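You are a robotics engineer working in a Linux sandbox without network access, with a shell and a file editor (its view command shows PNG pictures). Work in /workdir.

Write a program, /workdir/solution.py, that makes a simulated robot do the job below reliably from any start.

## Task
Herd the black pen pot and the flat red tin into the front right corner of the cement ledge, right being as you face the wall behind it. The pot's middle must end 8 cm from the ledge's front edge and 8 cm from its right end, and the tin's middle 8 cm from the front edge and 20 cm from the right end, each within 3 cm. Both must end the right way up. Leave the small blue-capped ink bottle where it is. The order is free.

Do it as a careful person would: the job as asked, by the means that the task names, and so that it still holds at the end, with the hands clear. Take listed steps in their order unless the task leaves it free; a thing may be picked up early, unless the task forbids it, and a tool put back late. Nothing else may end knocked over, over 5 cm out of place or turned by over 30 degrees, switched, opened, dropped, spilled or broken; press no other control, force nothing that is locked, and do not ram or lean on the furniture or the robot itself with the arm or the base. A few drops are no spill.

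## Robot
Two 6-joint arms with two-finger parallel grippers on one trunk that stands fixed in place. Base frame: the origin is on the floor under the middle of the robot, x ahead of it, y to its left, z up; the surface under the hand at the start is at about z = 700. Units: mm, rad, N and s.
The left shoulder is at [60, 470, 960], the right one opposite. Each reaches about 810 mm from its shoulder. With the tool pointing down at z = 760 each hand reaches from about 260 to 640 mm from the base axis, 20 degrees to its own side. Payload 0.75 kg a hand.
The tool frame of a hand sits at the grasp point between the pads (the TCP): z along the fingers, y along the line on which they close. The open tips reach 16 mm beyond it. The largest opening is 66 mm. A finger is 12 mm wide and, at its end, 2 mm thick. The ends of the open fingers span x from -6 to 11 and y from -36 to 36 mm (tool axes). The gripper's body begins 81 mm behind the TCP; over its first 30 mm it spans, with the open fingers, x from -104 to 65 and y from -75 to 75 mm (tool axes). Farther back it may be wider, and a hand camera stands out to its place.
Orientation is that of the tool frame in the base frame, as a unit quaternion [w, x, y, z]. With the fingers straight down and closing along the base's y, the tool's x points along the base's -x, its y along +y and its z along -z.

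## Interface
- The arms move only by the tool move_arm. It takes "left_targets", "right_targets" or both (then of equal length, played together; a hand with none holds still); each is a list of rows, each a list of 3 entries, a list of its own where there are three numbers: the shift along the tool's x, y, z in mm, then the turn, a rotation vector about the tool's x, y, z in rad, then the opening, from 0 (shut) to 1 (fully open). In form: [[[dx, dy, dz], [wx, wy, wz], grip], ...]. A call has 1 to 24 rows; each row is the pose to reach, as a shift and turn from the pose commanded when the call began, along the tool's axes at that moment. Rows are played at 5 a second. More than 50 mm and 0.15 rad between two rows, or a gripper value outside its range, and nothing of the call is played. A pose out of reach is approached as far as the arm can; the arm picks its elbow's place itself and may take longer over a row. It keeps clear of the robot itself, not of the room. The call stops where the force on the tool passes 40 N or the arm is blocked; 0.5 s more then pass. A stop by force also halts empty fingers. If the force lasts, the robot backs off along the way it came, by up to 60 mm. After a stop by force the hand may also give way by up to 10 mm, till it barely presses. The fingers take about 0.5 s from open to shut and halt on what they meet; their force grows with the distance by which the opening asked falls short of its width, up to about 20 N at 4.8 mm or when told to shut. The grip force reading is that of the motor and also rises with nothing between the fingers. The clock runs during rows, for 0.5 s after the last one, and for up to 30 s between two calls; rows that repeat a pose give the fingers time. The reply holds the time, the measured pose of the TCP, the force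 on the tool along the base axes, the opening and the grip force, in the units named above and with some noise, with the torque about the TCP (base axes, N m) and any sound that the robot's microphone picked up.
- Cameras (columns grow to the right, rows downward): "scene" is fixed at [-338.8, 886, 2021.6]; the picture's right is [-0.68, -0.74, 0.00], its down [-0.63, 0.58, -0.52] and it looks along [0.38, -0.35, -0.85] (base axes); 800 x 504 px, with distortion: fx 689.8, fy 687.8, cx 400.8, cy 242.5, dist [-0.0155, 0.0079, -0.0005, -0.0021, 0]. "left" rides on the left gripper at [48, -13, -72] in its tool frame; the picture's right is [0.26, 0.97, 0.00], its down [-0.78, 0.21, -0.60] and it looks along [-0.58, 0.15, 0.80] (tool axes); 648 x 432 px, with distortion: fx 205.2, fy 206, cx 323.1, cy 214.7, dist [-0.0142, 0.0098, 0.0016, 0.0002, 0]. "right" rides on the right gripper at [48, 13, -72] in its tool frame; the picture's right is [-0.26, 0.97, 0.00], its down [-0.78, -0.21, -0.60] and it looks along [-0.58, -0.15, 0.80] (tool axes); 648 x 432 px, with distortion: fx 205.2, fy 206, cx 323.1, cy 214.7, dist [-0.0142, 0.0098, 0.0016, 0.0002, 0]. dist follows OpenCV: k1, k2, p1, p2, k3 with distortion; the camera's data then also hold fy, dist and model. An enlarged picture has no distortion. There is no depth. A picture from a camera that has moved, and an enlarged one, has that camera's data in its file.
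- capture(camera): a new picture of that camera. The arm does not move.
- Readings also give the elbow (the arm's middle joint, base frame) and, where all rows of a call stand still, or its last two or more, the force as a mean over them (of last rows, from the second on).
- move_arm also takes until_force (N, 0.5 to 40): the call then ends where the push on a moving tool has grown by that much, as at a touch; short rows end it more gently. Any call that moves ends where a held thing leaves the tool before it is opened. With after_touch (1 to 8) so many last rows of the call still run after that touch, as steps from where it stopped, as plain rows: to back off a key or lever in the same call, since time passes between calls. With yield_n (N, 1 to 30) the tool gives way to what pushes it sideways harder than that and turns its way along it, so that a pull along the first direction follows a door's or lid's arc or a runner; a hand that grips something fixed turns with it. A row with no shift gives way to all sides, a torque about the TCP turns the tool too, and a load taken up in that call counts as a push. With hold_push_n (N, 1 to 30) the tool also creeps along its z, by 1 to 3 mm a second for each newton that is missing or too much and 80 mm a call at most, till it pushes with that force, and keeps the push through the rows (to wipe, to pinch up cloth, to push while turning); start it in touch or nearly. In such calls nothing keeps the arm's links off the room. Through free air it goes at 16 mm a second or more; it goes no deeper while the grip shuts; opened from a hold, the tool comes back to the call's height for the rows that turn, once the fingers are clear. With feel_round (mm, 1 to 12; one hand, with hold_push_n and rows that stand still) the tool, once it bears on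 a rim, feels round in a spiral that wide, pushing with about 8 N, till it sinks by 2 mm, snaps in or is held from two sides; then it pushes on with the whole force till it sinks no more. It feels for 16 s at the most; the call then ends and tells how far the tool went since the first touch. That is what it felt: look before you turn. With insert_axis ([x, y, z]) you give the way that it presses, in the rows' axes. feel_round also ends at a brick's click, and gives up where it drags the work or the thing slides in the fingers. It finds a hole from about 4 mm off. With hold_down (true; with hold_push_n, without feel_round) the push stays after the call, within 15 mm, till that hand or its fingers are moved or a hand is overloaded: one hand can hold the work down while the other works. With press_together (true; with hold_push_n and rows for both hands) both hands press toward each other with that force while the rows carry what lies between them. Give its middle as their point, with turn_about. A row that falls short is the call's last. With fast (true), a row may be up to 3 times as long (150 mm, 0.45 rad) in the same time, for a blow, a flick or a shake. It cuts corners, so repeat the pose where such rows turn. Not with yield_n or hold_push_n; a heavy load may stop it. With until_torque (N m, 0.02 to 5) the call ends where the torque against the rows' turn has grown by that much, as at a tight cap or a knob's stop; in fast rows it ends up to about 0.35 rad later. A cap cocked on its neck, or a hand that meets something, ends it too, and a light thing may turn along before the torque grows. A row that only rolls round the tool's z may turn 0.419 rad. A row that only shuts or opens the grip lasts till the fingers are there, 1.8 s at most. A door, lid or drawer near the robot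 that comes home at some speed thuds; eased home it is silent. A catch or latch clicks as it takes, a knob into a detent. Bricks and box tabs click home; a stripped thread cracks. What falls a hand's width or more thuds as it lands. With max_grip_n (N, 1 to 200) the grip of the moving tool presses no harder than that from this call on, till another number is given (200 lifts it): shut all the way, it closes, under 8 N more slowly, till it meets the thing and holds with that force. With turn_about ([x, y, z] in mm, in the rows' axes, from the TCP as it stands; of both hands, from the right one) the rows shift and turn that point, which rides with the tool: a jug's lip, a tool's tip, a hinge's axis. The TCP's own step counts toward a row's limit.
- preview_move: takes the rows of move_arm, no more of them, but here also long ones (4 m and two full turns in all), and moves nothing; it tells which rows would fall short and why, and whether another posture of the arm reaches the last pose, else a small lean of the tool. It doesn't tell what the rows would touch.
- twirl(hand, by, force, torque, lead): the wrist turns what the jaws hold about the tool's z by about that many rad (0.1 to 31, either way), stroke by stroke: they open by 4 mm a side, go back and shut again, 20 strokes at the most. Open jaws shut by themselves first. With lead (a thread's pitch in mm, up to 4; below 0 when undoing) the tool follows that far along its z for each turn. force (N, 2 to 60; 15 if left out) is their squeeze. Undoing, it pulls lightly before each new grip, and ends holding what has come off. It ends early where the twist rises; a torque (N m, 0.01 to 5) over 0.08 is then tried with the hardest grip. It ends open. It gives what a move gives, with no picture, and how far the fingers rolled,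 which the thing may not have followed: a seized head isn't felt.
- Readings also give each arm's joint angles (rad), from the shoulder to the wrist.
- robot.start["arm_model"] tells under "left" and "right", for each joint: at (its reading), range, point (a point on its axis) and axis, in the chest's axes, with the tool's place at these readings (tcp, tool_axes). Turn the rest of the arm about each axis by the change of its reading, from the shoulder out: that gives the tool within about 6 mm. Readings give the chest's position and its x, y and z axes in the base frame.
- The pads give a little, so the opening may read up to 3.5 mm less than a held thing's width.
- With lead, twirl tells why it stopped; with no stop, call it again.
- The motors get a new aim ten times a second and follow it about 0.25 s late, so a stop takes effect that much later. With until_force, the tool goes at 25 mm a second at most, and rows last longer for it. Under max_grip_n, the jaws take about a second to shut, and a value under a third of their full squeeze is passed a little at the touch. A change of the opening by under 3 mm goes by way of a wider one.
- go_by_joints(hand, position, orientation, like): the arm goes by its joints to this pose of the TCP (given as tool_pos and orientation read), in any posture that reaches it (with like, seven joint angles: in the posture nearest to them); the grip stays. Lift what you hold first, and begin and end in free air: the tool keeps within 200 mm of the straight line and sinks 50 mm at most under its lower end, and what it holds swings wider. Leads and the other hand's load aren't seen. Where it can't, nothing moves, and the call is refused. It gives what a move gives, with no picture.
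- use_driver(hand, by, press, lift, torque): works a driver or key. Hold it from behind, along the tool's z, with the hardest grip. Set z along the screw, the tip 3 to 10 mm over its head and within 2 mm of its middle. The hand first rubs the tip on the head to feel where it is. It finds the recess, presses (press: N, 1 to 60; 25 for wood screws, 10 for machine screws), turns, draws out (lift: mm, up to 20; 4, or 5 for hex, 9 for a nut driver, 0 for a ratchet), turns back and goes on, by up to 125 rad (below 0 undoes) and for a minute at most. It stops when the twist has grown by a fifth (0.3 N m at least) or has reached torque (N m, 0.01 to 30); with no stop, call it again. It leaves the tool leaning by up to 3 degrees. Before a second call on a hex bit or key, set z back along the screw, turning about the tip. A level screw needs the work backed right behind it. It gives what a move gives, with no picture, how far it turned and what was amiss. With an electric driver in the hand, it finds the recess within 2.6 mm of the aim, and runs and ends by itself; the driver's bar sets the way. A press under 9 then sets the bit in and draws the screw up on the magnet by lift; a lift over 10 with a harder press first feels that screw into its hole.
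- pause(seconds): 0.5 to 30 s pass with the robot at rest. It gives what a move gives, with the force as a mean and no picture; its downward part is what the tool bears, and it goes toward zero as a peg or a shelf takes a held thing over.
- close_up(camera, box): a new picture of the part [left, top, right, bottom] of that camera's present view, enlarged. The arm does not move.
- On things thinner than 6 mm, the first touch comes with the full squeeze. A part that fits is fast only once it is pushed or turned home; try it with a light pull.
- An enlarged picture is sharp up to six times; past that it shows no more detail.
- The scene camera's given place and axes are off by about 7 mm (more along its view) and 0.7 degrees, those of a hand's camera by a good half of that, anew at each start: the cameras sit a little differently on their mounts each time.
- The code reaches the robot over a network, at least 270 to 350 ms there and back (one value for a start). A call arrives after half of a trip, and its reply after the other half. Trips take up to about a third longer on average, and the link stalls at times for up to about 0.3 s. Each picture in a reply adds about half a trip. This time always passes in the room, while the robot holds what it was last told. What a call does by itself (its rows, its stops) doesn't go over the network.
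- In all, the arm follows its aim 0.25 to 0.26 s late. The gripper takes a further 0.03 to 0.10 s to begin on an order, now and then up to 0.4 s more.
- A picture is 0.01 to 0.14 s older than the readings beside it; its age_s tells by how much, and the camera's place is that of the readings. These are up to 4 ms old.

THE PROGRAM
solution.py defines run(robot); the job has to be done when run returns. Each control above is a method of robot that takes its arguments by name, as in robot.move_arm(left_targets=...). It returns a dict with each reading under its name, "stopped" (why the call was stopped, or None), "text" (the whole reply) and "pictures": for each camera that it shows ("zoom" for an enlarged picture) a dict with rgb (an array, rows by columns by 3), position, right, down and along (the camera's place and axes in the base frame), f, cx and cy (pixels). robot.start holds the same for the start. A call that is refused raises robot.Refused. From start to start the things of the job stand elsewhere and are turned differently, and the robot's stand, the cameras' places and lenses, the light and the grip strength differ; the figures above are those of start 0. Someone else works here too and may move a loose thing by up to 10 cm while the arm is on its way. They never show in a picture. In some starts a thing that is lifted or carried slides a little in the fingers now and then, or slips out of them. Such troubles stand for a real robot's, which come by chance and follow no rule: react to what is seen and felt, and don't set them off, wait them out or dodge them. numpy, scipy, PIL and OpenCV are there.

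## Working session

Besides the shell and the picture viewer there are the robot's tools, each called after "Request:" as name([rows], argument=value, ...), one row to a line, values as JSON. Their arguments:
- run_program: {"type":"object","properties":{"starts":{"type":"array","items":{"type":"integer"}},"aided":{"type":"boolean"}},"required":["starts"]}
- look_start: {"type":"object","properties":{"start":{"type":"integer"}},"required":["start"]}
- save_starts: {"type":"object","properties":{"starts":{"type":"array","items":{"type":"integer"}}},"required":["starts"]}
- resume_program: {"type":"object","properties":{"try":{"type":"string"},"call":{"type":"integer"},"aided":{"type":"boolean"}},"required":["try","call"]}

Start 0 reads:
clock: 0.0
left_tool_pos: [483.5, 345.9, 915.0]
left_orientation: [-0.007, 0.002, 1.0, 0.002]
left_contact_force: [-0.8, 0.9, 0.1]
left_wrist_torque: [-0.03, -0.03, 0.02]
left_opening: 65.8
left_grip_force: 0.1
left_joint angles: [0.284, 0.365, 0.0, 1.562, 0.0, 1.23, 0.281]
left_elbow: [217.4, 421.7, 1222.8]
right_tool_pos: [285.9, -45.4, 955.7]
right_orientation: [-0.003, -0.001, 1.0, -0.006]
right_contact_force: [0.1, -1.0, 0.7]
right_wrist_torque: [-0.04, 0.03, 0.0]
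right_opening: 66.1
right_grip_force: 0.1
right_joint angles: [1.082, 0.463, 0.0, 1.262, 0.002, 1.429, 1.079]
right_elbow: [146.6, -302.1, 1199.6]
chest position: [-0.0, -0.2, 960.0]
chest axes: [[1.0, -0.0002, 0.0], [0.0002, 1.0, 0.0], [0.0, 0.0, 1.0]]
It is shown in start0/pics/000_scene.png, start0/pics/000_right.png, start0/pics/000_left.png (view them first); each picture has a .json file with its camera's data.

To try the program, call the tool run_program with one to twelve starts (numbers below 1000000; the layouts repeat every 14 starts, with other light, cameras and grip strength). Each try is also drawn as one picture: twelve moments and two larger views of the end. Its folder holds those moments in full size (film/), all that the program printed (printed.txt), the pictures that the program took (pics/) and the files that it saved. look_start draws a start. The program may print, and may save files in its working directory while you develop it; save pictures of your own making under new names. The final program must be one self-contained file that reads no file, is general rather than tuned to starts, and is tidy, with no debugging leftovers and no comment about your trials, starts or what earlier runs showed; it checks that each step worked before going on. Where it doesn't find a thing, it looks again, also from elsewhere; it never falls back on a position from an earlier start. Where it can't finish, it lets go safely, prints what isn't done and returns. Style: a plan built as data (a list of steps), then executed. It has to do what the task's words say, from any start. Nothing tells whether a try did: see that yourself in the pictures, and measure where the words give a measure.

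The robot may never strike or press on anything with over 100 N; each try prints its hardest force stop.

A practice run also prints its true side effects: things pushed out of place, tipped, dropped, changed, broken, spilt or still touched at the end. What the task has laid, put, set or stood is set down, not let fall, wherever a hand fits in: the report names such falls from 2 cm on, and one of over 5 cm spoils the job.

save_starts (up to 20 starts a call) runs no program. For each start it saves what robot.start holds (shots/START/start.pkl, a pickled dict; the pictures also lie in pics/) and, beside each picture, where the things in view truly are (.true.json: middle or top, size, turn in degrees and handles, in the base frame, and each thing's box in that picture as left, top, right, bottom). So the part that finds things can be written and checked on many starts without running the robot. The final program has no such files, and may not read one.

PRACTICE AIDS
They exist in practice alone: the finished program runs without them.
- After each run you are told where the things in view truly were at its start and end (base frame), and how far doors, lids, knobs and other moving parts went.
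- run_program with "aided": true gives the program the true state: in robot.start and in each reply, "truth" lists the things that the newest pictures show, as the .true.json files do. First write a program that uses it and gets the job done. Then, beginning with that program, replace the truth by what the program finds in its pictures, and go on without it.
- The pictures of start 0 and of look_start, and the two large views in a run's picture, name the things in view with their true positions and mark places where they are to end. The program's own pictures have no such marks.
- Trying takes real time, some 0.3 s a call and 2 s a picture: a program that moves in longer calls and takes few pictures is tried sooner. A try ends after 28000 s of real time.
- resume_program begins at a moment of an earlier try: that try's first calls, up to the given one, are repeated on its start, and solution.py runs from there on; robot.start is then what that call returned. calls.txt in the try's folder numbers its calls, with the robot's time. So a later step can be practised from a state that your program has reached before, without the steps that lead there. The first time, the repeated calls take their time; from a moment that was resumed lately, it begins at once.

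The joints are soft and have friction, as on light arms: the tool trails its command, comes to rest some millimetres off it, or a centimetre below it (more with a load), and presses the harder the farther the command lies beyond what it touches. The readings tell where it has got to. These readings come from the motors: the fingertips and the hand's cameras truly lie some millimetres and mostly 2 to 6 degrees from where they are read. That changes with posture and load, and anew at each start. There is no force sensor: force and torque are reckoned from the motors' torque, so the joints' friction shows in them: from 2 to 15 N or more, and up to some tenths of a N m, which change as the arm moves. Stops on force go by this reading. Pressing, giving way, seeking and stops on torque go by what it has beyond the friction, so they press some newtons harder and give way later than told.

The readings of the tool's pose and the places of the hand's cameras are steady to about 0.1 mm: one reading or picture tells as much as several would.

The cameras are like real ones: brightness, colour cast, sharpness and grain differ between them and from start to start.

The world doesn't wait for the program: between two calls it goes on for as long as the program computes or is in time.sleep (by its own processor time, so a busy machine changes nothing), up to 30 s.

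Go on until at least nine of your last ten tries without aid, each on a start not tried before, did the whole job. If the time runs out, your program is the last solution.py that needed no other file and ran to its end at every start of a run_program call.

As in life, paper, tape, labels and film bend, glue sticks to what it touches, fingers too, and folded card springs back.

```bash
cd /workdir; ls -laR . | head -50; cat start0/pics/*.json; nproc; python3 -c "import cv2, scipy, numpy; print(cv2.__version__, scipy.__version__, numpy.__version__)"
```

```text
.:
total 16
drwxr-xr-x  4 agent agent 4096 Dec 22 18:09 .
drwxr-xr-x 22 root  root  4096 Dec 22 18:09 ..
drwxr-xr-x  2 agent agent 4096 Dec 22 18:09 pics
drwxr-xr-x  3 agent agent 4096 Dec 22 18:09 start0

./pics:
total 8
drwxr-xr-x 2 agent agent 4096 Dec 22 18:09 .
drwxr-xr-x 4 agent agent 4096 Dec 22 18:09 ..

./start0:
total 12
drwxr-xr-x 3 agent agent 4096 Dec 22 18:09 .
drwxr-xr-x 4 agent agent 4096 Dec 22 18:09 ..
drwxr-xr-x 2 agent agent 4096 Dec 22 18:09 pics

./start0/pics:
total 1032
drwxr-xr-x 2 agent agent   4096 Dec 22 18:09 .
drwxr-xr-x 3 agent agent   4096 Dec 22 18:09 ..
-rw-r--r-- 1 agent agent    273 Jan  1  1970 000_left.json
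-rw-r--r-- 1 agent agent 285510 Jan  1  1970 000_left.png
-rw-r--r-- 1 agent agent    276 Jan  1  1970 000_right.json
-rw-r--r-- 1 agent agent 294558 Jan  1  1970 000_right.png
-rw-r--r-- 1 agent agent    277 Jan  1  1970 000_scene.json
-rw-r--r-- 1 agent agent 452983 Jan  1  1970 000_scene.png
{"position": [435.7, 334.0, 987.7], "right": [-0.2519, 0.9677, 0.0064], "down": [0.7847, 0.2003, 0.5866], "along": [0.5664, 0.1528, -0.8098], "f": 205.2, "cx": 323.1, "cy": 214.7, "fy": 206.0, "dist": [-0.0142, 0.0098, 0.0016, 0.0002, 0], "model": "radial", "age_s": 0.036}{"position": [237.7, -33.3, 1028.4], "right": [0.2564, 0.9664, -0.0136], "down": [0.7799, -0.1985, 0.5935], "along": [0.5709, -0.1628, -0.8047], "f": 205.2, "cx": 323.1, "cy": 214.7, "fy": 206.0, "dist": [-0.0142, 0.0098, 0.0016, 0.0002, 0], "model": "radial", "age_s": 0.039}{"position": [-338.8, 886.0, 2021.6], "right": [-0.6776, -0.7354, 0.0], "down": [-0.6278, 0.5784, -0.5209], "along": [0.3831, -0.353, -0.8536], "f": 689.8, "cx": 400.8, "cy": 242.5, "fy": 687.8, "dist": [-0.0155, 0.0079, -0.0005, -0.0021, 0], "model": "radial", "age_s": 0.101}2
4.12.0 1.16.1 2.3.5
```

View /workdir/start0/pics/000_scene.png

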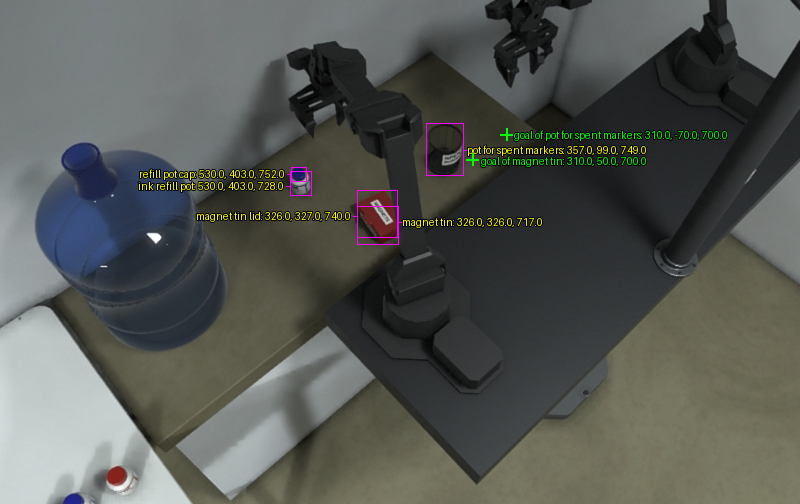

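View /workdir/start0/pics/000_right.png

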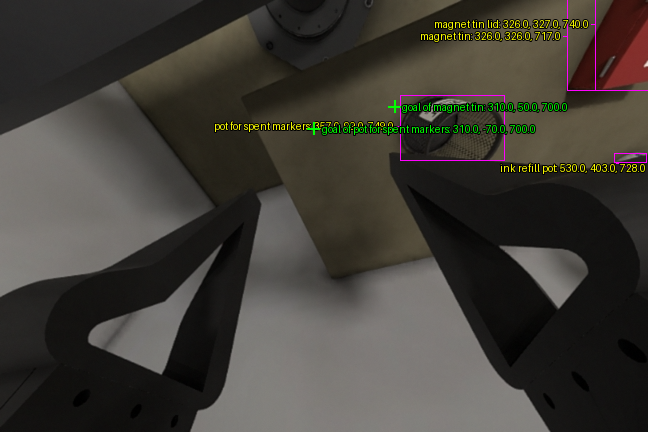

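View /workdir/start0/pics/000_left.png

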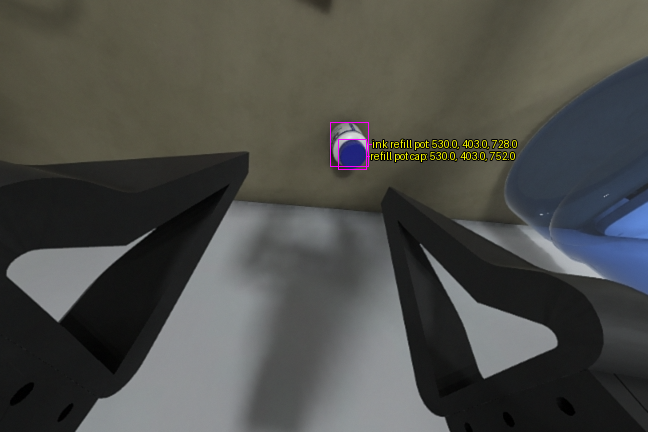

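Request:
save_starts(starts=[0,1,2,3,4,5,6,7,8,9,10,11,12,13,14,15,16,17,18,19])

```text
shots/0: start.pkl, pics/000_scene.true.json, pics/000_right.true.json, pics/000_left.true.json
shots/1: start.pkl, pics/000_scene.true.json, pics/000_right.true.json, pics/000_left.true.json
shots/2: start.pkl, pics/000_scene.true.json, pics/000_right.true.json, pics/000_left.true.json
shots/3: start.pkl, pics/000_scene.true.json, pics/000_right.true.json, pics/000_left.true.json
shots/4: start.pkl, pics/000_scene.true.json, pics/000_right.true.json, pics/000_left.true.json
shots/5: start.pkl, pics/000_scene.true.json, pics/000_right.true.json, pics/000_left.true.json
shots/6: start.pkl, pics/000_scene.true.json, pics/000_right.true.json, pics/000_left.true.json
shots/7: start.pkl, pics/000_scene.true.json, pics/000_right.true.json, pics/000_left.true.json
shots/8: start.pkl, pics/000_scene.true.json, pics/000_right.true.json, pics/000_left.true.json
shots/9: start.pkl, pics/000_scene.true.json, pics/000_right.true.json, pics/000_left.true.json
shots/10: start.pkl, pics/000_scene.true.json, pics/000_right.true.json, pics/000_left.true.json
shots/11: start.pkl, pics/000_scene.true.json, pics/000_right.true.json, pics/000_left.true.json
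shots/12: start.pkl, pics/000_scene.true.json, pics/000_right.true.json, pics/000_left.true.json
shots/13: start.pkl, pics/000_scene.true.json, pics/000_right.true.json, pics/000_left.true.json
shots/14: start.pkl, pics/000_scene.true.json, pics/000_right.true.json, pics/000_left.true.json
shots/15: start.pkl, pics/000_scene.true.json, pics/000_right.true.json, pics/000_left.true.json
shots/16: start.pkl, pics/000_scene.true.json, pics/000_right.true.json, pics/000_left.true.json
shots/17: start.pkl, pics/000_scene.true.json, pics/000_right.true.json, pics/000_left.true.json
shots/18: start.pkl, pics/000_scene.true.json, pics/000_right.true.json, pics/000_left.true.json
shots/19: start.pkl, pics/000_scene.true.json, pics/000_right.true.json, pics/000_left.true.json
```

```bash
cd /workdir; ls shots/0 shots/0/pics; cat shots/0/pics/000_scene.true.json; echo; python3 -c "
import pickle, numpy as np
s=pickle.load(open('shots/0/start.pkl','rb'))
for k,v in s.items():
    if k=='pictures':
        for c,p in v.items(): print(c,{a:(b if a!='rgb' else b.shape) for a,b in p.items()})
    else: print(k,repr(v))
"
```

```text
shots/0:
pics
start.pkl

shots/0/pics:
000_left.json
000_left.png
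000_left.true.json
000_right.json
000_right.png
000_right.true.json
000_scene.json
000_scene.png
000_scene.true.json
{"time_s": 0.0, "things": [{"name": "pot for spent markers", "centre": [357.0, 99.0, 749.0], "size": [80.0, 80.0, 98.0], "yaw": 174.0, "tilt": 0, "foot_top_z": [700.0, 798.0], "box": [426, 123, 463, 175]}, {"name": "cement ledge", "top": [444.0, 419.0, 700.0], "size": [1099.0, 388.0], "yaw": -90.0}, {"name": "magnet tin", "centre": [326.0, 326.0, 717.0], "size": [72.0, 102.0, 34.0], "yaw": 79.0, "tilt": 0, "foot_top_z": [700.0, 734.0], "box": [357, 206, 398, 244]}, {"name": "refill pot cap", "centre": [530.0, 403.0, 752.0], "size": [32.0, 32.0, 13.0], "yaw": -90.0, "tilt": 0, "foot_top_z": [745.0, 759.0], "box": [291, 167, 306, 181]}, {"name": "ink refill pot", "centre": [530.0, 403.0, 728.0], "size": [44.0, 44.0, 56.0], "yaw": -90.0, "tilt": 0, "foot_top_z": [700.0, 756.0], "box": [290, 171, 311, 195]}, {"name": "magnet tin lid", "centre": [326.0, 327.0, 740.0], "handles": [[334.0, 364.0, 740.0]], "moves": "turns", "axis": [0.98, -0.19, 0.0], "pivot": [319.0, 290.0, 734.0], "now": -0.0, "shut_open": [0.0, 105.0], "box": [357, 190, 397, 237]}]}
stopped None
text 'clock: 0.0\nleft_tool_pos: [483.5, 345.9, 915.0]\nleft_orientation: [-0.007, 0.002, 1.0, 0.002]\nleft_contact_force: [-0.8, 0.9, 0.1]\nleft_wrist_torque: [-0.03, -0.03, 0.02]\nleft_opening: 65.8\nleft_grip_force: 0.1\nleft_joint angles: [0.284, 0.365, 0.0, 1.562, 0.0, 1.23, 0.281]\nleft_elbow: [217.4, 421.7, 1222.8]\nright_tool_pos: [285.9, -45.4, 955.7]\nright_orientation: [-0.003, -0.001, 1.0, -0.006]\nright_contact_force: [0.1, -1.0, 0.7]\nright_wrist_torque: [-0.04, 0.03, 0.0]\nright_opening: 66.1\nright_grip_force: 0.1\nright_joint angles: [1.082, 0.463, 0.0, 1.262, 0.002, 1.429, 1.079]\nright_elbow: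 [146.6, -302.1, 1199.6]\nchest position: [-0.0, -0.2, 960.0]\nchest axes: [[1.0, -0.0002, 0.0], [0.0002, 1.0, 0.0], [0.0, 0.0, 1.0]]'
clock 0.0
left_tool_pos [483.5, 345.9, 915.0]
left_orientation [-0.007, 0.002, 1.0, 0.002]
left_contact_force [-0.8, 0.9, 0.1]
left_wrist_torque [-0.03, -0.03, 0.02]
left_opening 65.8
left_grip_force 0.1
left_joint angles [0.284, 0.365, 0.0, 1.562, 0.0, 1.23, 0.281]
left_elbow [217.4, 421.7, 1222.8]
right_tool_pos [285.9, -45.4, 955.7]
right_orientation [-0.003, -0.001, 1.0, -0.006]
right_contact_force [0.1, -1.0, 0.7]
right_wrist_torque [-0.04, 0.03, 0.0]
right_opening 66.1
right_grip_force 0.1
right_joint angles [1.082, 0.463, 0.0, 1.262, 0.002, 1.429, 1.079]
right_elbow [146.6, -302.1, 1199.6]
chest position [-0.0, -0.2, 960.0]
chest axes [[1.0, -0.0002, 0.0], [0.0002, 1.0, 0.0], [0.0, 0.0, 1.0]]
scene {'position': array([-338.8,  886. , 2021.6]), 'right': array([-0.6776, -0.7354,  0.    ]), 'down': array([-0.6278,  0.5784, -0.5209]), 'along': array([ 0.3831, -0.353 , -0.8536]), 'f': 689.8, 'cx': 400.8, 'cy': 242.5, 'fy': 687.8, 'dist': array([-0.0155,  0.0079, -0.0005, -0.0021,  0.    ]), 'model': 'radial', 'age_s': 0.101, 'rgb': (504, 800, 3)}
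right {'position': array([ 237.7,  -33.3, 1028.4]), 'right': array([ 0.2564,  0.9664, -0.0136]), 'down': array([ 0.7799, -0.1985,  0.5935]), 'along': array([ 0.5709, -0.1628, -0.8047]), 'f': 205.2, 'cx': 323.1, 'cy': 214.7, 'fy': 206.0, 'dist': array([-0.0142,  0.0098,  0.0016,  0.0002,  0.    ]), 'model': 'radial', 'age_s': 0.039, 'rgb': (432, 648, 3)}
left {'position': array([435.7, 334. , 987.7]), 'right': array([-0.2519,  0.9677,  0.0064]), 'down': array([0.7847, 0.2003, 0.5866]), 'along': array([ 0.5664,  0.1528, -0.8098]), 'f': 205.2, 'cx': 323.1, 'cy': 214.7, 'fy': 206.0, 'dist': array([-0.0142,  0.0098,  0.0016,  0.0002,  0.    ]), 'model': 'radial', 'age_s': 0.036, 'rgb': (432, 648, 3)}
arm_model {'left': {'at': [0.28466, 0.36442, 0.0, 1.56155, 0.0007, 1.23028, 0.28135], 'range': [[-3.05433, 3.05433], [-1.81514, 1.22173], [0.0, 0.0], [0.03491, 3.10669], [-3.05433, 3.05433], [-1.8326, 2.19911], [-3.05433, 3.05433]], 'point': [[60.0, 470.0, -48.1], [60.0, 470.0, 0.0], [60.0, 470.0, 0.0], [216.0, 424.3, 259.1], [396.0, 371.7, 189.5], [486.0, 345.3, 154.7], [484.5, 345.7, 50.0]], 'axis': [[0.0, 0.0, -1.0], [0.2809, 0.9597, 0.0], [0.0, 0.0, 0.0], [0.2809, 0.9597, 0.0], [-0.8998, 0.2634, 0.3478], [0.2807, 0.9598, -0.0006], [0.0142, -0.0036, 0.9999]], 'slides': [False, False, False, False, False, False, False], 'tcp': [483.2, 346.0, -45.0], 'tool_axes': [[-0.9999, 0.0024, 0.0134], [0.0025, 1.0, 0.0035], [-0.0134, 0.0036, -0.9999]]}, 'right': {'at': [1.08158, 0.46304, 0.0, 1.26257, 0.0014, 1.42995, 1.07896], 'range': [[-3.05433, 3.05433], [-1.81514, 1.22173], [0.0, 0.0], [0.03491, 3.10669], [-3.05433, 3.05433], [-1.8326, 2.19911], [-3.05433, 3.05433]], 'point': [[60.0, -470.0, -48.0], [60.0, -470.0, 0.0], [60.0, -470.0, 0.0], [148.0, -304.7, 241.8], [240.9, -130.3, 211.0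], [287.3, -43.0, 195.5], [286.5, -44.3, 90.8]], 'axis': [[0.0, 0.0, 1.0], [-0.8827, 0.47, 0.0], [0.0, 0.0, 0.0], [-0.8827, 0.47, 0.0], [0.4644, 0.8721, -0.1542], [-0.8826, 0.4702, 0.0014], [-0.0078, -0.0116, -0.9999]], 'slides': [False, False, False, False, False, False, False], 'tcp': [285.9, -45.4, -4.2], 'tool_axes': [[-1.0, -0.0015, 0.007], [-0.0015, 0.9999, -0.0116], [-0.007, -0.0116, -0.9999]]}}
```

```bash
cd /workdir; python3 -c "
import pickle, numpy as np, json, cv2
ims=[]
for i in range(20):
    s=pickle.load(open(f'shots/{i}/start.pkl','rb'))
    im=s['pictures']['scene']['rgb'][:,:,::-1].copy()
    cv2.putText(im,str(i),(10,40),0,1.2,(0,255,255),2)
    ims.append(im)
for k in range(0,20,4):
    m=np.vstack([np.hstack(ims[k:k+2]),np.hstack(ims[k+2:k+4])])
    cv2.imwrite(f'/tmp/m{k}.png',m)
"
```

```text
(no output)
```

View /tmp/m0.png

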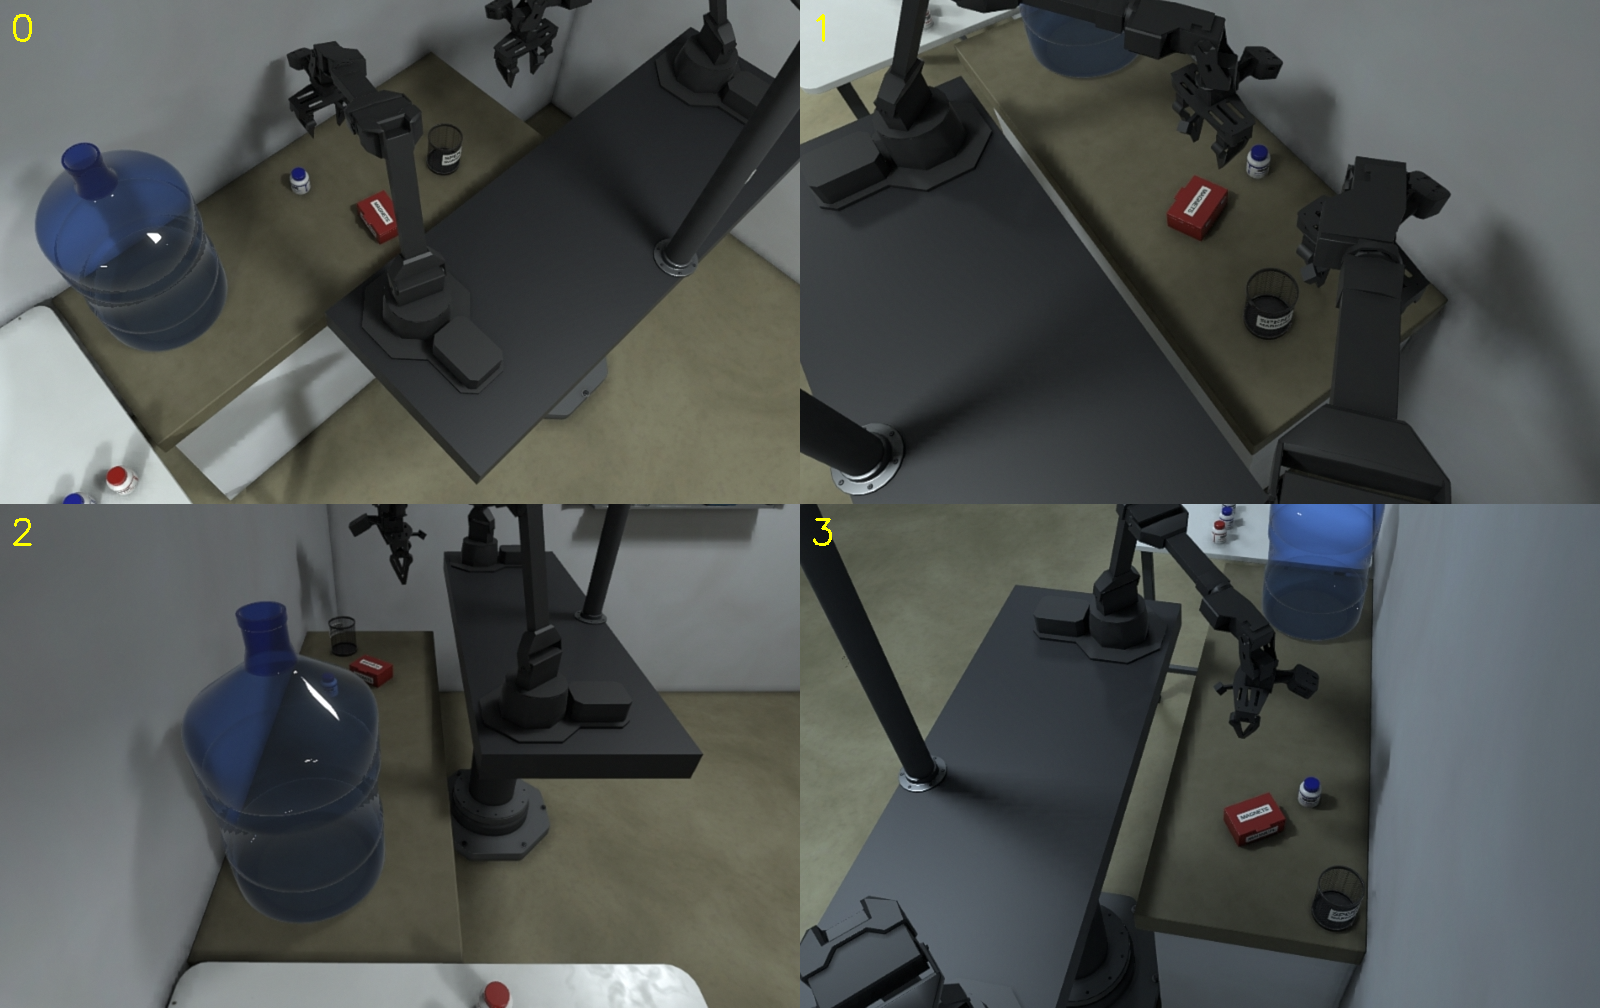

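View /tmp/m4.png

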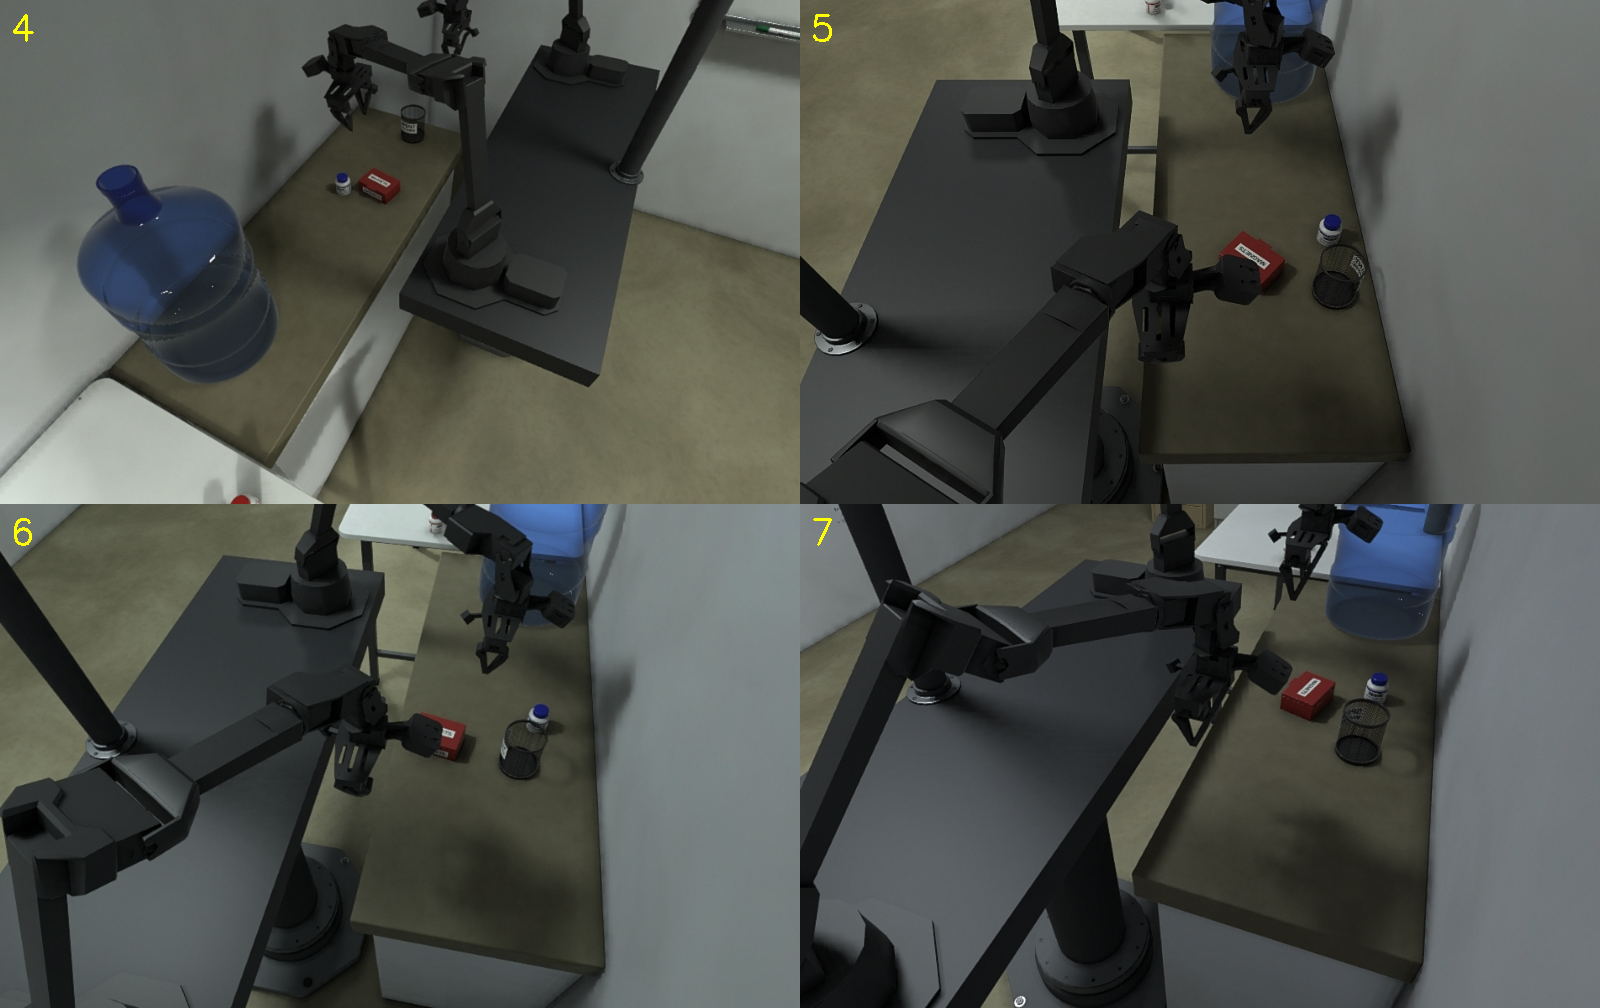

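View /tmp/m8.png

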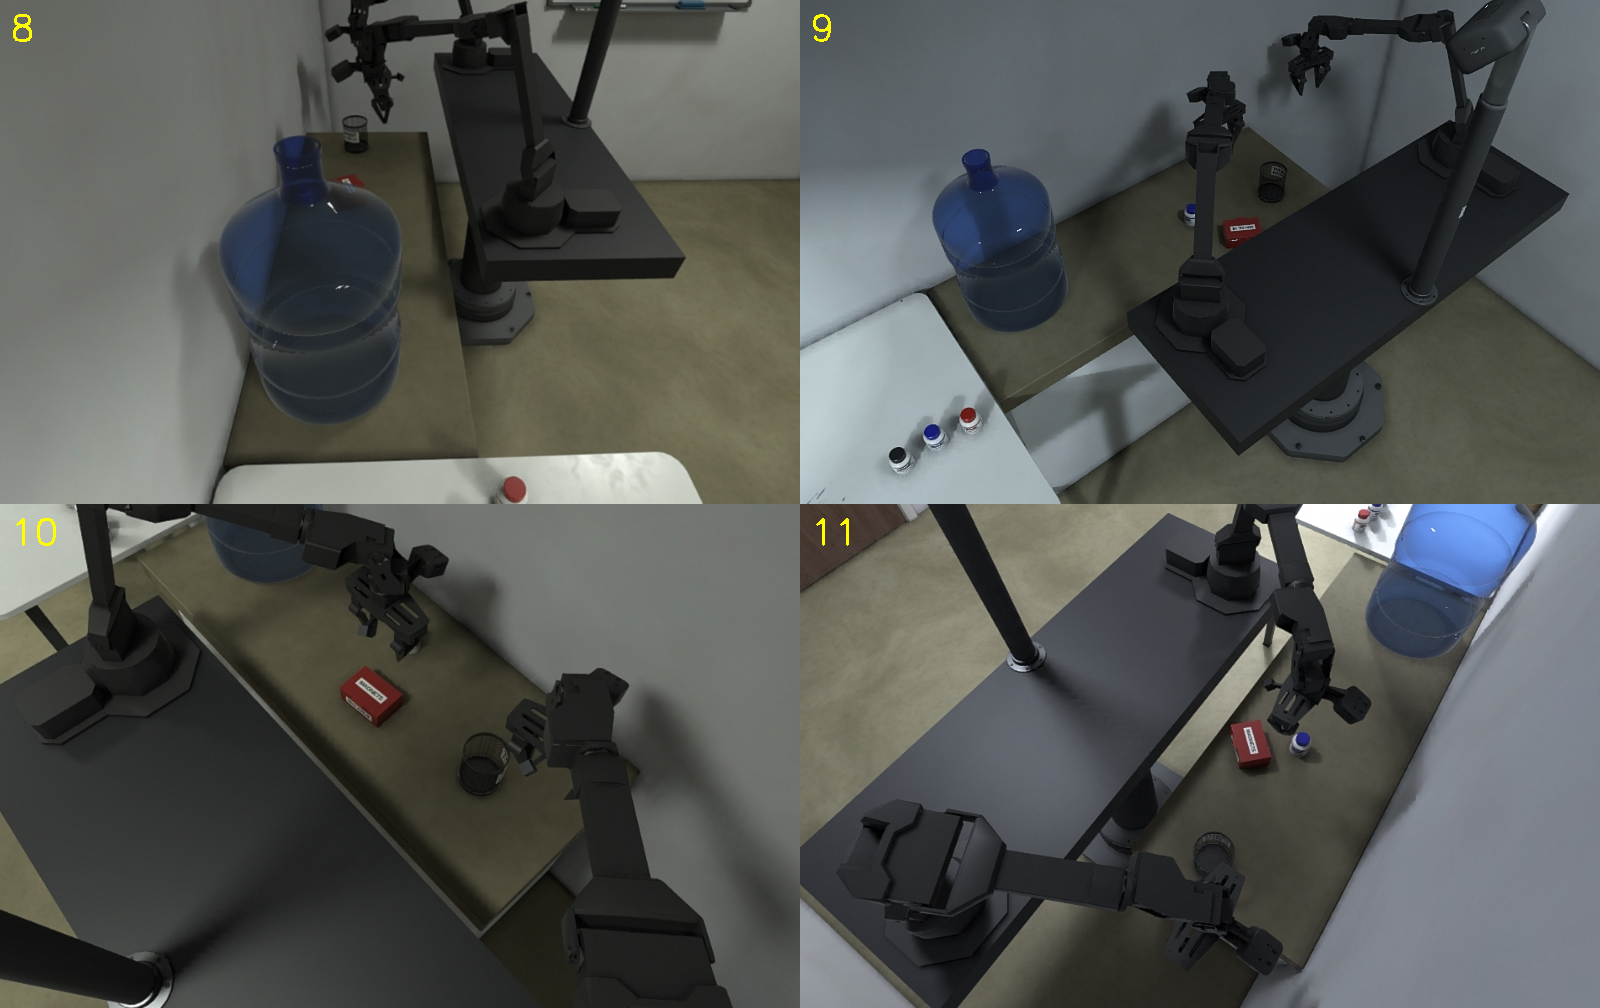

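View /tmp/m12.png

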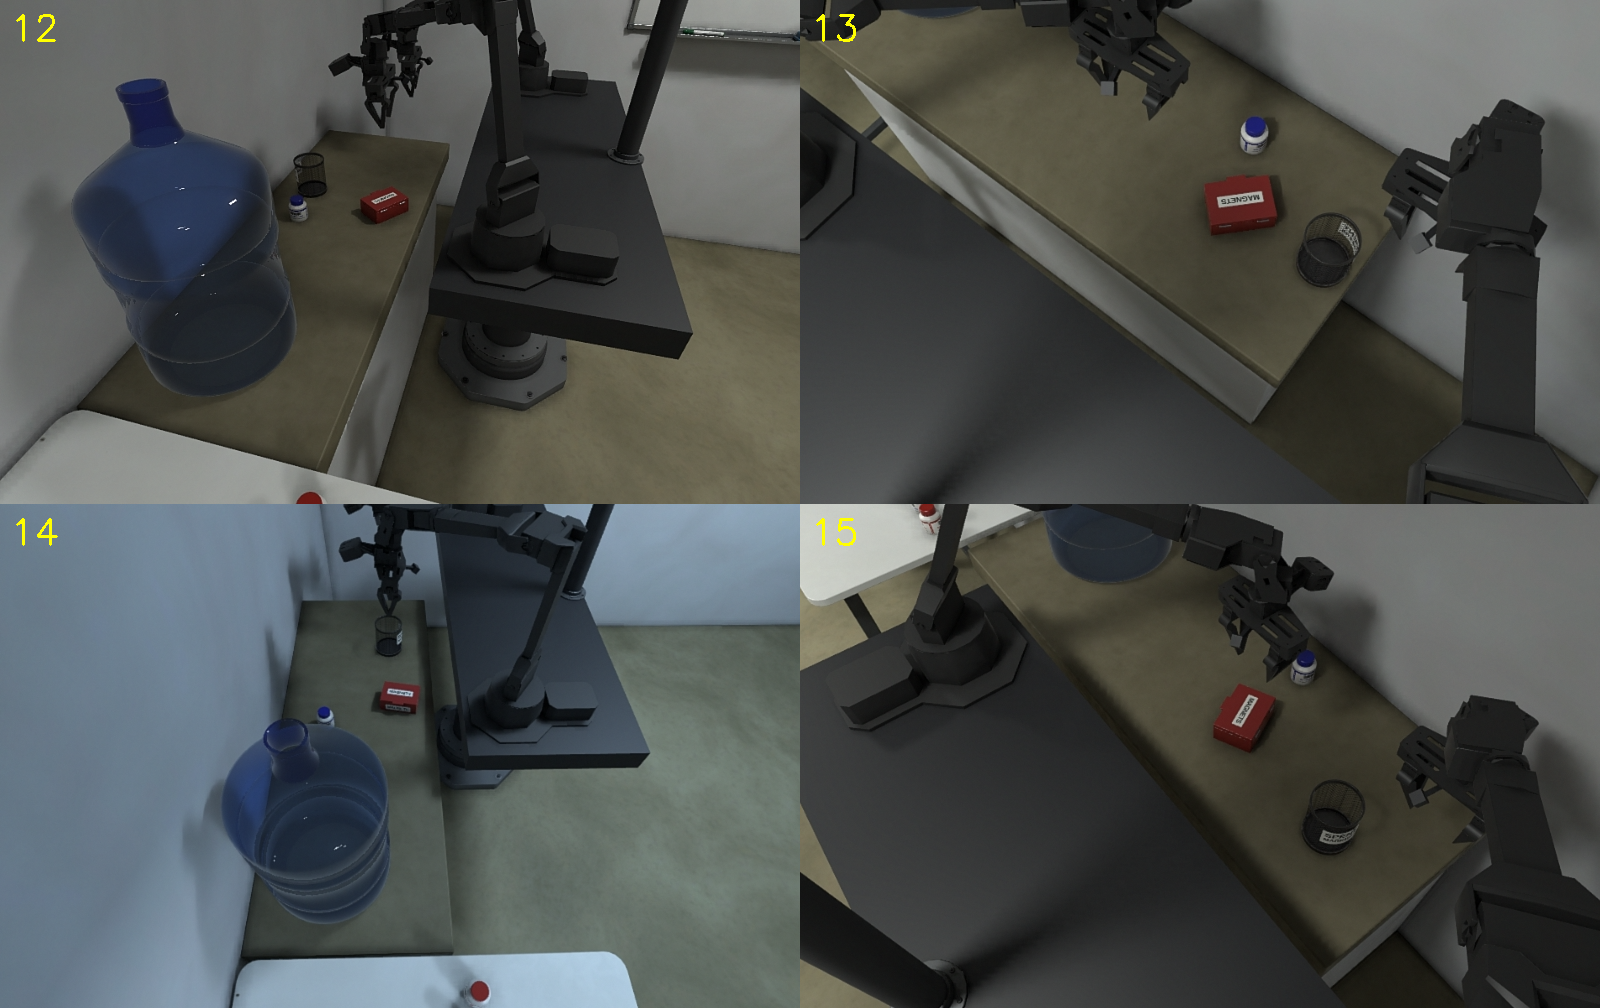

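```bash
cd /workdir; python3 -c "
import pickle, numpy as np, json, cv2
for i in range(20):
    s=pickle.load(open(f'shots/{i}/start.pkl','rb'))
    T={}
    for c in ['left','right','scene']:
        for t in json.load(open(f'shots/{i}/pics/000_{c}.true.json'))['things']: T[t['name']]=t
    print(i, 'L',s['left_tool_pos'],'R',s['right_tool_pos'],'cam',s['pictures']['scene']['position'], s['chest position'])
    for n,t in T.items():
        if 'cap' in n or 'lid' in n: continue
        print('    ',n,t.get('centre',t.get('top')),t.get('size'),t.get('yaw'))
"
```

```text
0 L [483.5, 345.9, 915.0] R [285.9, -45.4, 955.7] cam [-338.8  886.  2021.6] [-0.0, -0.2, 960.0]
     pot for spent markers [357.0, 99.0, 749.0] [80.0, 80.0, 98.0] 174.0
     cement ledge [444.0, 419.0, 700.0] [1099.0, 388.0] -90.0
     magnet tin [326.0, 326.0, 717.0] [72.0, 102.0, 34.0] 79.0
     ink refill pot [530.0, 403.0, 728.0] [44.0, 44.0, 56.0] -90.0
1 L [404.1, 106.2, 937.0] R [352.5, -224.3, 1003.9] cam [  36.3 -391.2 1618.3] [-0.0, 0.2, 960.2]
     pot for spent markers [380.0, -94.0, 749.0] [80.0, 80.0, 98.0] -115.0
     cement ledge [444.0, 319.0, 700.0] [1099.0, 388.0] -90.0
     magnet tin [410.0, 151.0, 717.0] [72.0, 102.0, 34.0] 115.0
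     ink refill pot [568.0, 170.0, 728.0] [44.0, 44.0, 56.0] -90.0
2 L [331.3, 123.6, 1007.9] R [376.0, -183.5, 1009.2] cam [ 316.2 1292.6 1420.5] [0.0, 0.0, 960.0]
     pot for spent markers [516.0, -58.0, 749.0] [80.0, 80.0, 98.0] -45.0
     cement ledge [444.0, 369.0, 700.0] [1099.0, 388.0] -90.0
     magnet tin [421.0, 102.0, 717.0] [72.0, 102.0, 34.0] 55.0
     ink refill pot [530.0, 189.0, 728.0] [44.0, 44.0, 56.0] -90.0
3 L [388.2, 153.5, 938.2] R [323.1, -717.4, 962.9] cam [ 449.8 -716.1 1864.3] [0.1, 0.0, 960.1]
     pot for spent markers [594.0, -80.0, 749.0] [80.0, 80.0, 98.0] -65.0
     cement ledge [444.0, 419.0, 700.0] [1099.0, 388.0] -90.0
     magnet tin [424.0, 87.0, 717.0] [72.0, 102.0, 34.0] -57.0
     ink refill pot [530.0, 171.0, 728.0] [44.0, 44.0, 56.0] -90.0
4 L [449.6, 285.2, 991.8] R [339.1, -101.5, 993.1] cam [ -43.6 1048.3 1625.1] [-0.1, -0.0, 960.0]
     pot for spent markers [449.0, -60.0, 749.0] [80.0, 80.0, 98.0] 87.0
     cement ledge [494.0, 419.0, 700.0] [1099.0, 388.0] -90.0
     magnet tin [427.0, 224.0, 717.0] [72.0, 102.0, 34.0] 79.0
     ink refill pot [525.0, 270.0, 728.0] [44.0, 44.0, 56.0] -90.0
5 L [409.6, 307.1, 994.6] R [281.4, -67.9, 951.3] cam [ 332.5 -396.5 1584.4] [0.1, 0.3, 960.0]
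     pot for spent markers [577.0, 146.0, 749.0] [80.0, 80.0, 98.0] 2.0
     cement ledge [444.0, 420.0, 700.0] [1099.0, 388.0] -90.0
     magnet tin [425.0, 198.0, 717.0] [72.0, 102.0, 34.0] 49.0
     ink refill pot [584.0, 270.0, 728.0] [44.0, 44.0, 56.0] -90.0
6 L [452.0, 230.8, 947.0] R [285.3, -48.8, 922.8] cam [ 425.5 -462.1 1563. ] [-0.0, 0.1, 959.9]
     pot for spent markers [545.0, 183.0, 749.0] [80.0, 80.0, 98.0] 172.0
     cement ledge [494.0, 370.0, 700.0] [1099.0, 388.0] -90.0
     magnet tin [371.0, 209.0, 717.0] [72.0, 102.0, 34.0] -101.0
     ink refill pot [580.0, 293.0, 728.0] [44.0, 44.0, 56.0] -90.0
7 L [354.7, 329.3, 978.9] R [288.5, 16.3, 883.1] cam [ 490.3 -560.1 1375.1] [-0.1, 0.1, 960.1]
     pot for spent markers [516.0, 248.0, 749.0] [80.0, 80.0, 98.0] 139.0
     cement ledge [444.0, 419.0, 700.0] [1099.0, 388.0] -90.0
     magnet tin [396.0, 369.0, 717.0] [72.0, 102.0, 34.0] 163.0
     ink refill pot [530.0, 433.0, 728.0] [44.0, 44.0, 56.0] -90.0
8 L [388.2, 154.6, 943.1] R [438.3, -193.9, 920.1] cam [ 378.2 1253.6 1466.2] [-0.1, -0.1, 960.0]
     pot for spent markers [477.0, -89.0, 749.0] [80.0, 80.0, 98.0] 62.0
     cement ledge [444.0, 369.0, 700.0] [1099.0, 388.0] -90.0
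     magnet tin [485.0, 196.0, 717.0] [72.0, 102.0, 34.0] -158.0
     ink refill pot [608.0, 220.0, 728.0] [44.0, 44.0, 56.0] -90.0
9 L [397.7, 128.2, 964.4] R [470.2, -256.4, 941.6] cam [-687.6 1065.3 2162. ] [0.0, -0.0, 960.1]
     pot for spent markers [367.0, -40.0, 749.0] [80.0, 80.0, 98.0] -82.0
     cement ledge [444.0, 370.0, 700.0] [1099.0, 388.0] -90.0
     magnet tin [283.0, 146.0, 717.0] [72.0, 102.0, 34.0] -31.0
     ink refill pot [423.0, 220.0, 728.0] [44.0, 44.0, 56.0] -90.0
10 L [382.6, 169.2, 932.6] R [377.5, -178.5, 952.7] cam [ -14.1 -297.4 1678.2] [-0.1, 0.0, 960.1]
     pot for spent markers [419.0, -52.0, 749.0] [80.0, 80.0, 98.0] -56.0
     cement ledge [444.0, 319.0, 700.0] [1099.0, 388.0] -90.0
     magnet tin [377.0, 209.0, 717.0] [72.0, 102.0, 34.0] -175.0
     ink refill pot [530.0, 263.0, 728.0] [44.0, 44.0, 56.0] -90.0
11 L [393.7, 139.5, 943.9] R [454.1, -252.2, 907.5] cam [ 499.5 -325.3 1680.4] [0.0, -0.1, 960.1]
     pot for spent markers [396.0, -126.0, 749.0] [80.0, 80.0, 98.0] 111.0
     cement ledge [444.0, 369.0, 700.0] [1099.0, 388.0] -90.0
     magnet tin [317.0, 154.0, 717.0] [72.0, 102.0, 34.0] -135.0
     ink refill pot [417.0, 220.0, 728.0] [44.0, 44.0, 56.0] -90.0
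12 L [377.4, 180.4, 954.4] R [388.9, -150.5, 909.8] cam [  74.5 1204.8 1392.7] [-0.2, -0.1, 959.9]
     pot for spent markers [600.0, 148.0, 749.0] [80.0, 80.0, 98.0] 15.0
     cement ledge [494.0, 319.0, 700.0] [1099.0, 388.0] -90.0
     magnet tin [375.0, 201.0, 717.0] [72.0, 102.0, 34.0] -38.0
     ink refill pot [580.0, 282.0, 728.0] [44.0, 44.0, 56.0] -90.0
13 L [406.8, 97.1, 955.4] R [430.7, -307.6, 1015.0] cam [  57.4 -276.2 1701.5] [-0.2, 0.2, 959.9]
     pot for spent markers [471.0, -196.0, 749.0] [80.0, 80.0, 98.0] -36.0
     cement ledge [494.0, 320.0, 700.0] [1099.0, 388.0] -90.0
     magnet tin [465.0, -41.0, 717.0] [72.0, 102.0, 34.0] 46.0
     ink refill pot [580.0, 14.0, 728.0] [44.0, 44.0, 56.0] -90.0
14 L [348.1, 282.6, 1007.8] R [352.4, -27.9, 968.2] cam [ 349.3 1141.1 1649.8] [0.2, 0.0, 960.1]
     pot for spent markers [357.0, 99.0, 749.0] [80.0, 80.0, 98.0] 174.0
     cement ledge [444.0, 419.0, 700.0] [1099.0, 388.0] -90.0
     magnet tin [326.0, 326.0, 717.0] [72.0, 102.0, 34.0] 79.0
     ink refill pot [530.0, 403.0, 728.0] [44.0, 44.0, 56.0] -90.0
15 L [398.3, 125.4, 911.5] R [410.7, -214.6, 905.5] cam [ -55.  -336.  1628.1] [0.1, -0.2, 959.9]
     pot for spent markers [380.0, -94.0, 749.0] [80.0, 80.0, 98.0] -115.0
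     cement ledge [444.0, 319.0, 700.0] [1099.0, 388.0] -90.0
     magnet tin [410.0, 151.0, 717.0] [72.0, 102.0, 34.0] 115.0
     ink refill pot [568.0, 170.0, 728.0] [44.0, 44.0, 56.0] -90.0
16 L [443.4, 187.4, 905.3] R [366.8, -200.1, 959.2] cam [-400.9 1314.8 1604.6] [0.0, 0.0, 960.1]
     pot for spent markers [516.0, -58.0, 749.0] [80.0, 80.0, 98.0] -45.0
     cement ledge [444.0, 369.0, 700.0] [1099.0, 388.0] -90.0
     magnet tin [421.0, 102.0, 717.0] [72.0, 102.0, 34.0] 55.0
     ink refill pot [530.0, 189.0, 728.0] [44.0, 44.0, 56.0] -90.0
17 L [390.3, 147.4, 911.9] R [374.2, -186.7, 1004.9] cam [ 292.9 1166.8 1584.3] [0.1, -0.1, 959.8]
     pot for spent markers [594.0, -80.0, 749.0] [80.0, 80.0, 98.0] -65.0
     cement ledge [444.0, 419.0, 700.0] [1099.0, 388.0] -90.0
     magnet tin [424.0, 87.0, 717.0] [72.0, 102.0, 34.0] -57.0
     ink refill pot [530.0, 171.0, 728.0] [44.0, 44.0, 56.0] -90.0
18 L [428.5, 224.2, 929.0] R [395.0, -135.8, 920.7] cam [ -62.7 -341.8 1478.1] [0.1, -0.1, 960.0]
     pot for spent markers [449.0, -60.0, 749.0] [80.0, 80.0, 98.0] 87.0
     cement ledge [494.0, 419.0, 700.0] [1099.0, 388.0] -90.0
     magnet tin [427.0, 224.0, 717.0] [72.0, 102.0, 34.0] 79.0
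     ink refill pot [525.0, 270.0, 728.0] [44.0, 44.0, 56.0] -90.0
19 L [374.3, 302.8, 1001.1] R [401.7, -113.8, 924.3] cam [ 129.3 -540.4 1910.1] [-0.0, 0.2, 959.9]
     pot for spent markers [577.0, 146.0, 749.0] [80.0, 80.0, 98.0] 2.0
     cement ledge [444.0, 419.0, 700.0] [1099.0, 388.0] -90.0
     magnet tin [425.0, 198.0, 717.0] [72.0, 102.0, 34.0] 49.0
     ink refill pot [584.0, 270.0, 728.0] [44.0, 44.0, 56.0] -90.0
```

```bash
mkdir -p /workdir/dev; cd /workdir; cat > dev/util.py <<'E'
import pickle, json, numpy as np, cv2
def load(i):
    s=pickle.load(open(f'/workdir/shots/{i}/start.pkl','rb'))
    T={}
    for c in ['left','right','scene']:
        for t in json.load(open(f'/workdir/shots/{i}/pics/000_{c}.true.json'))['things']: T[t['name']]=t
    return s,T
def proj(p,P):
    P=np.atleast_2d(P)-p['position']
    R=np.array([p['right'],p['down'],p['along']])
    c=P@R.T
    x=c[:,0]/c[:,2];y=c[:,1]/c[:,2]
    k1,k2,p1,p2,k3=p.get('dist',[0]*5)
    r2=x*x+y*y
    g=1+k1*r2+k2*r2**2+k3*r2**3
    xd=x*g+2*p1*x*y+p2*(r2+2*x*x); yd=y*g+p1*(r2+2*y*y)+2*p2*x*y
    return np.c_[xd*p['f']+p['cx'],yd*p.get('fy',p['f'])+p['cy']]
E
python3 -c "
import sys; sys.path.insert(0,'dev')
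from util import *
ims=[]
for i in [3,5,13,14]:
    s,T=load(i); p=s['pictures']['scene']; im=p['rgb'][:,:,::-1].copy()
    im=cv2.convertScaleAbs(im,alpha=1.6)
    c=T['cement ledge']['top']
    for m,col in [(0,(0,255,0)),(20,(0,255,255))]:
        hx,hy=194+m,549.5+m
        q=proj(p,np.array([[c[0]+a*hx,c[1]+b*hy,700] for a,b in [(-1,-1),(1,-1),(1,1),(-1,1)]]))
        cv2.polylines(im,[np.int32(q*16)],True,col,1,cv2.LINE_AA,4)
    ims.append(im)
cv2.imwrite('/tmp/a.png',np.vstack([np.hstack(ims[:2]),np.hstack(ims[2:])]))
"
```

```text
(no output)
```

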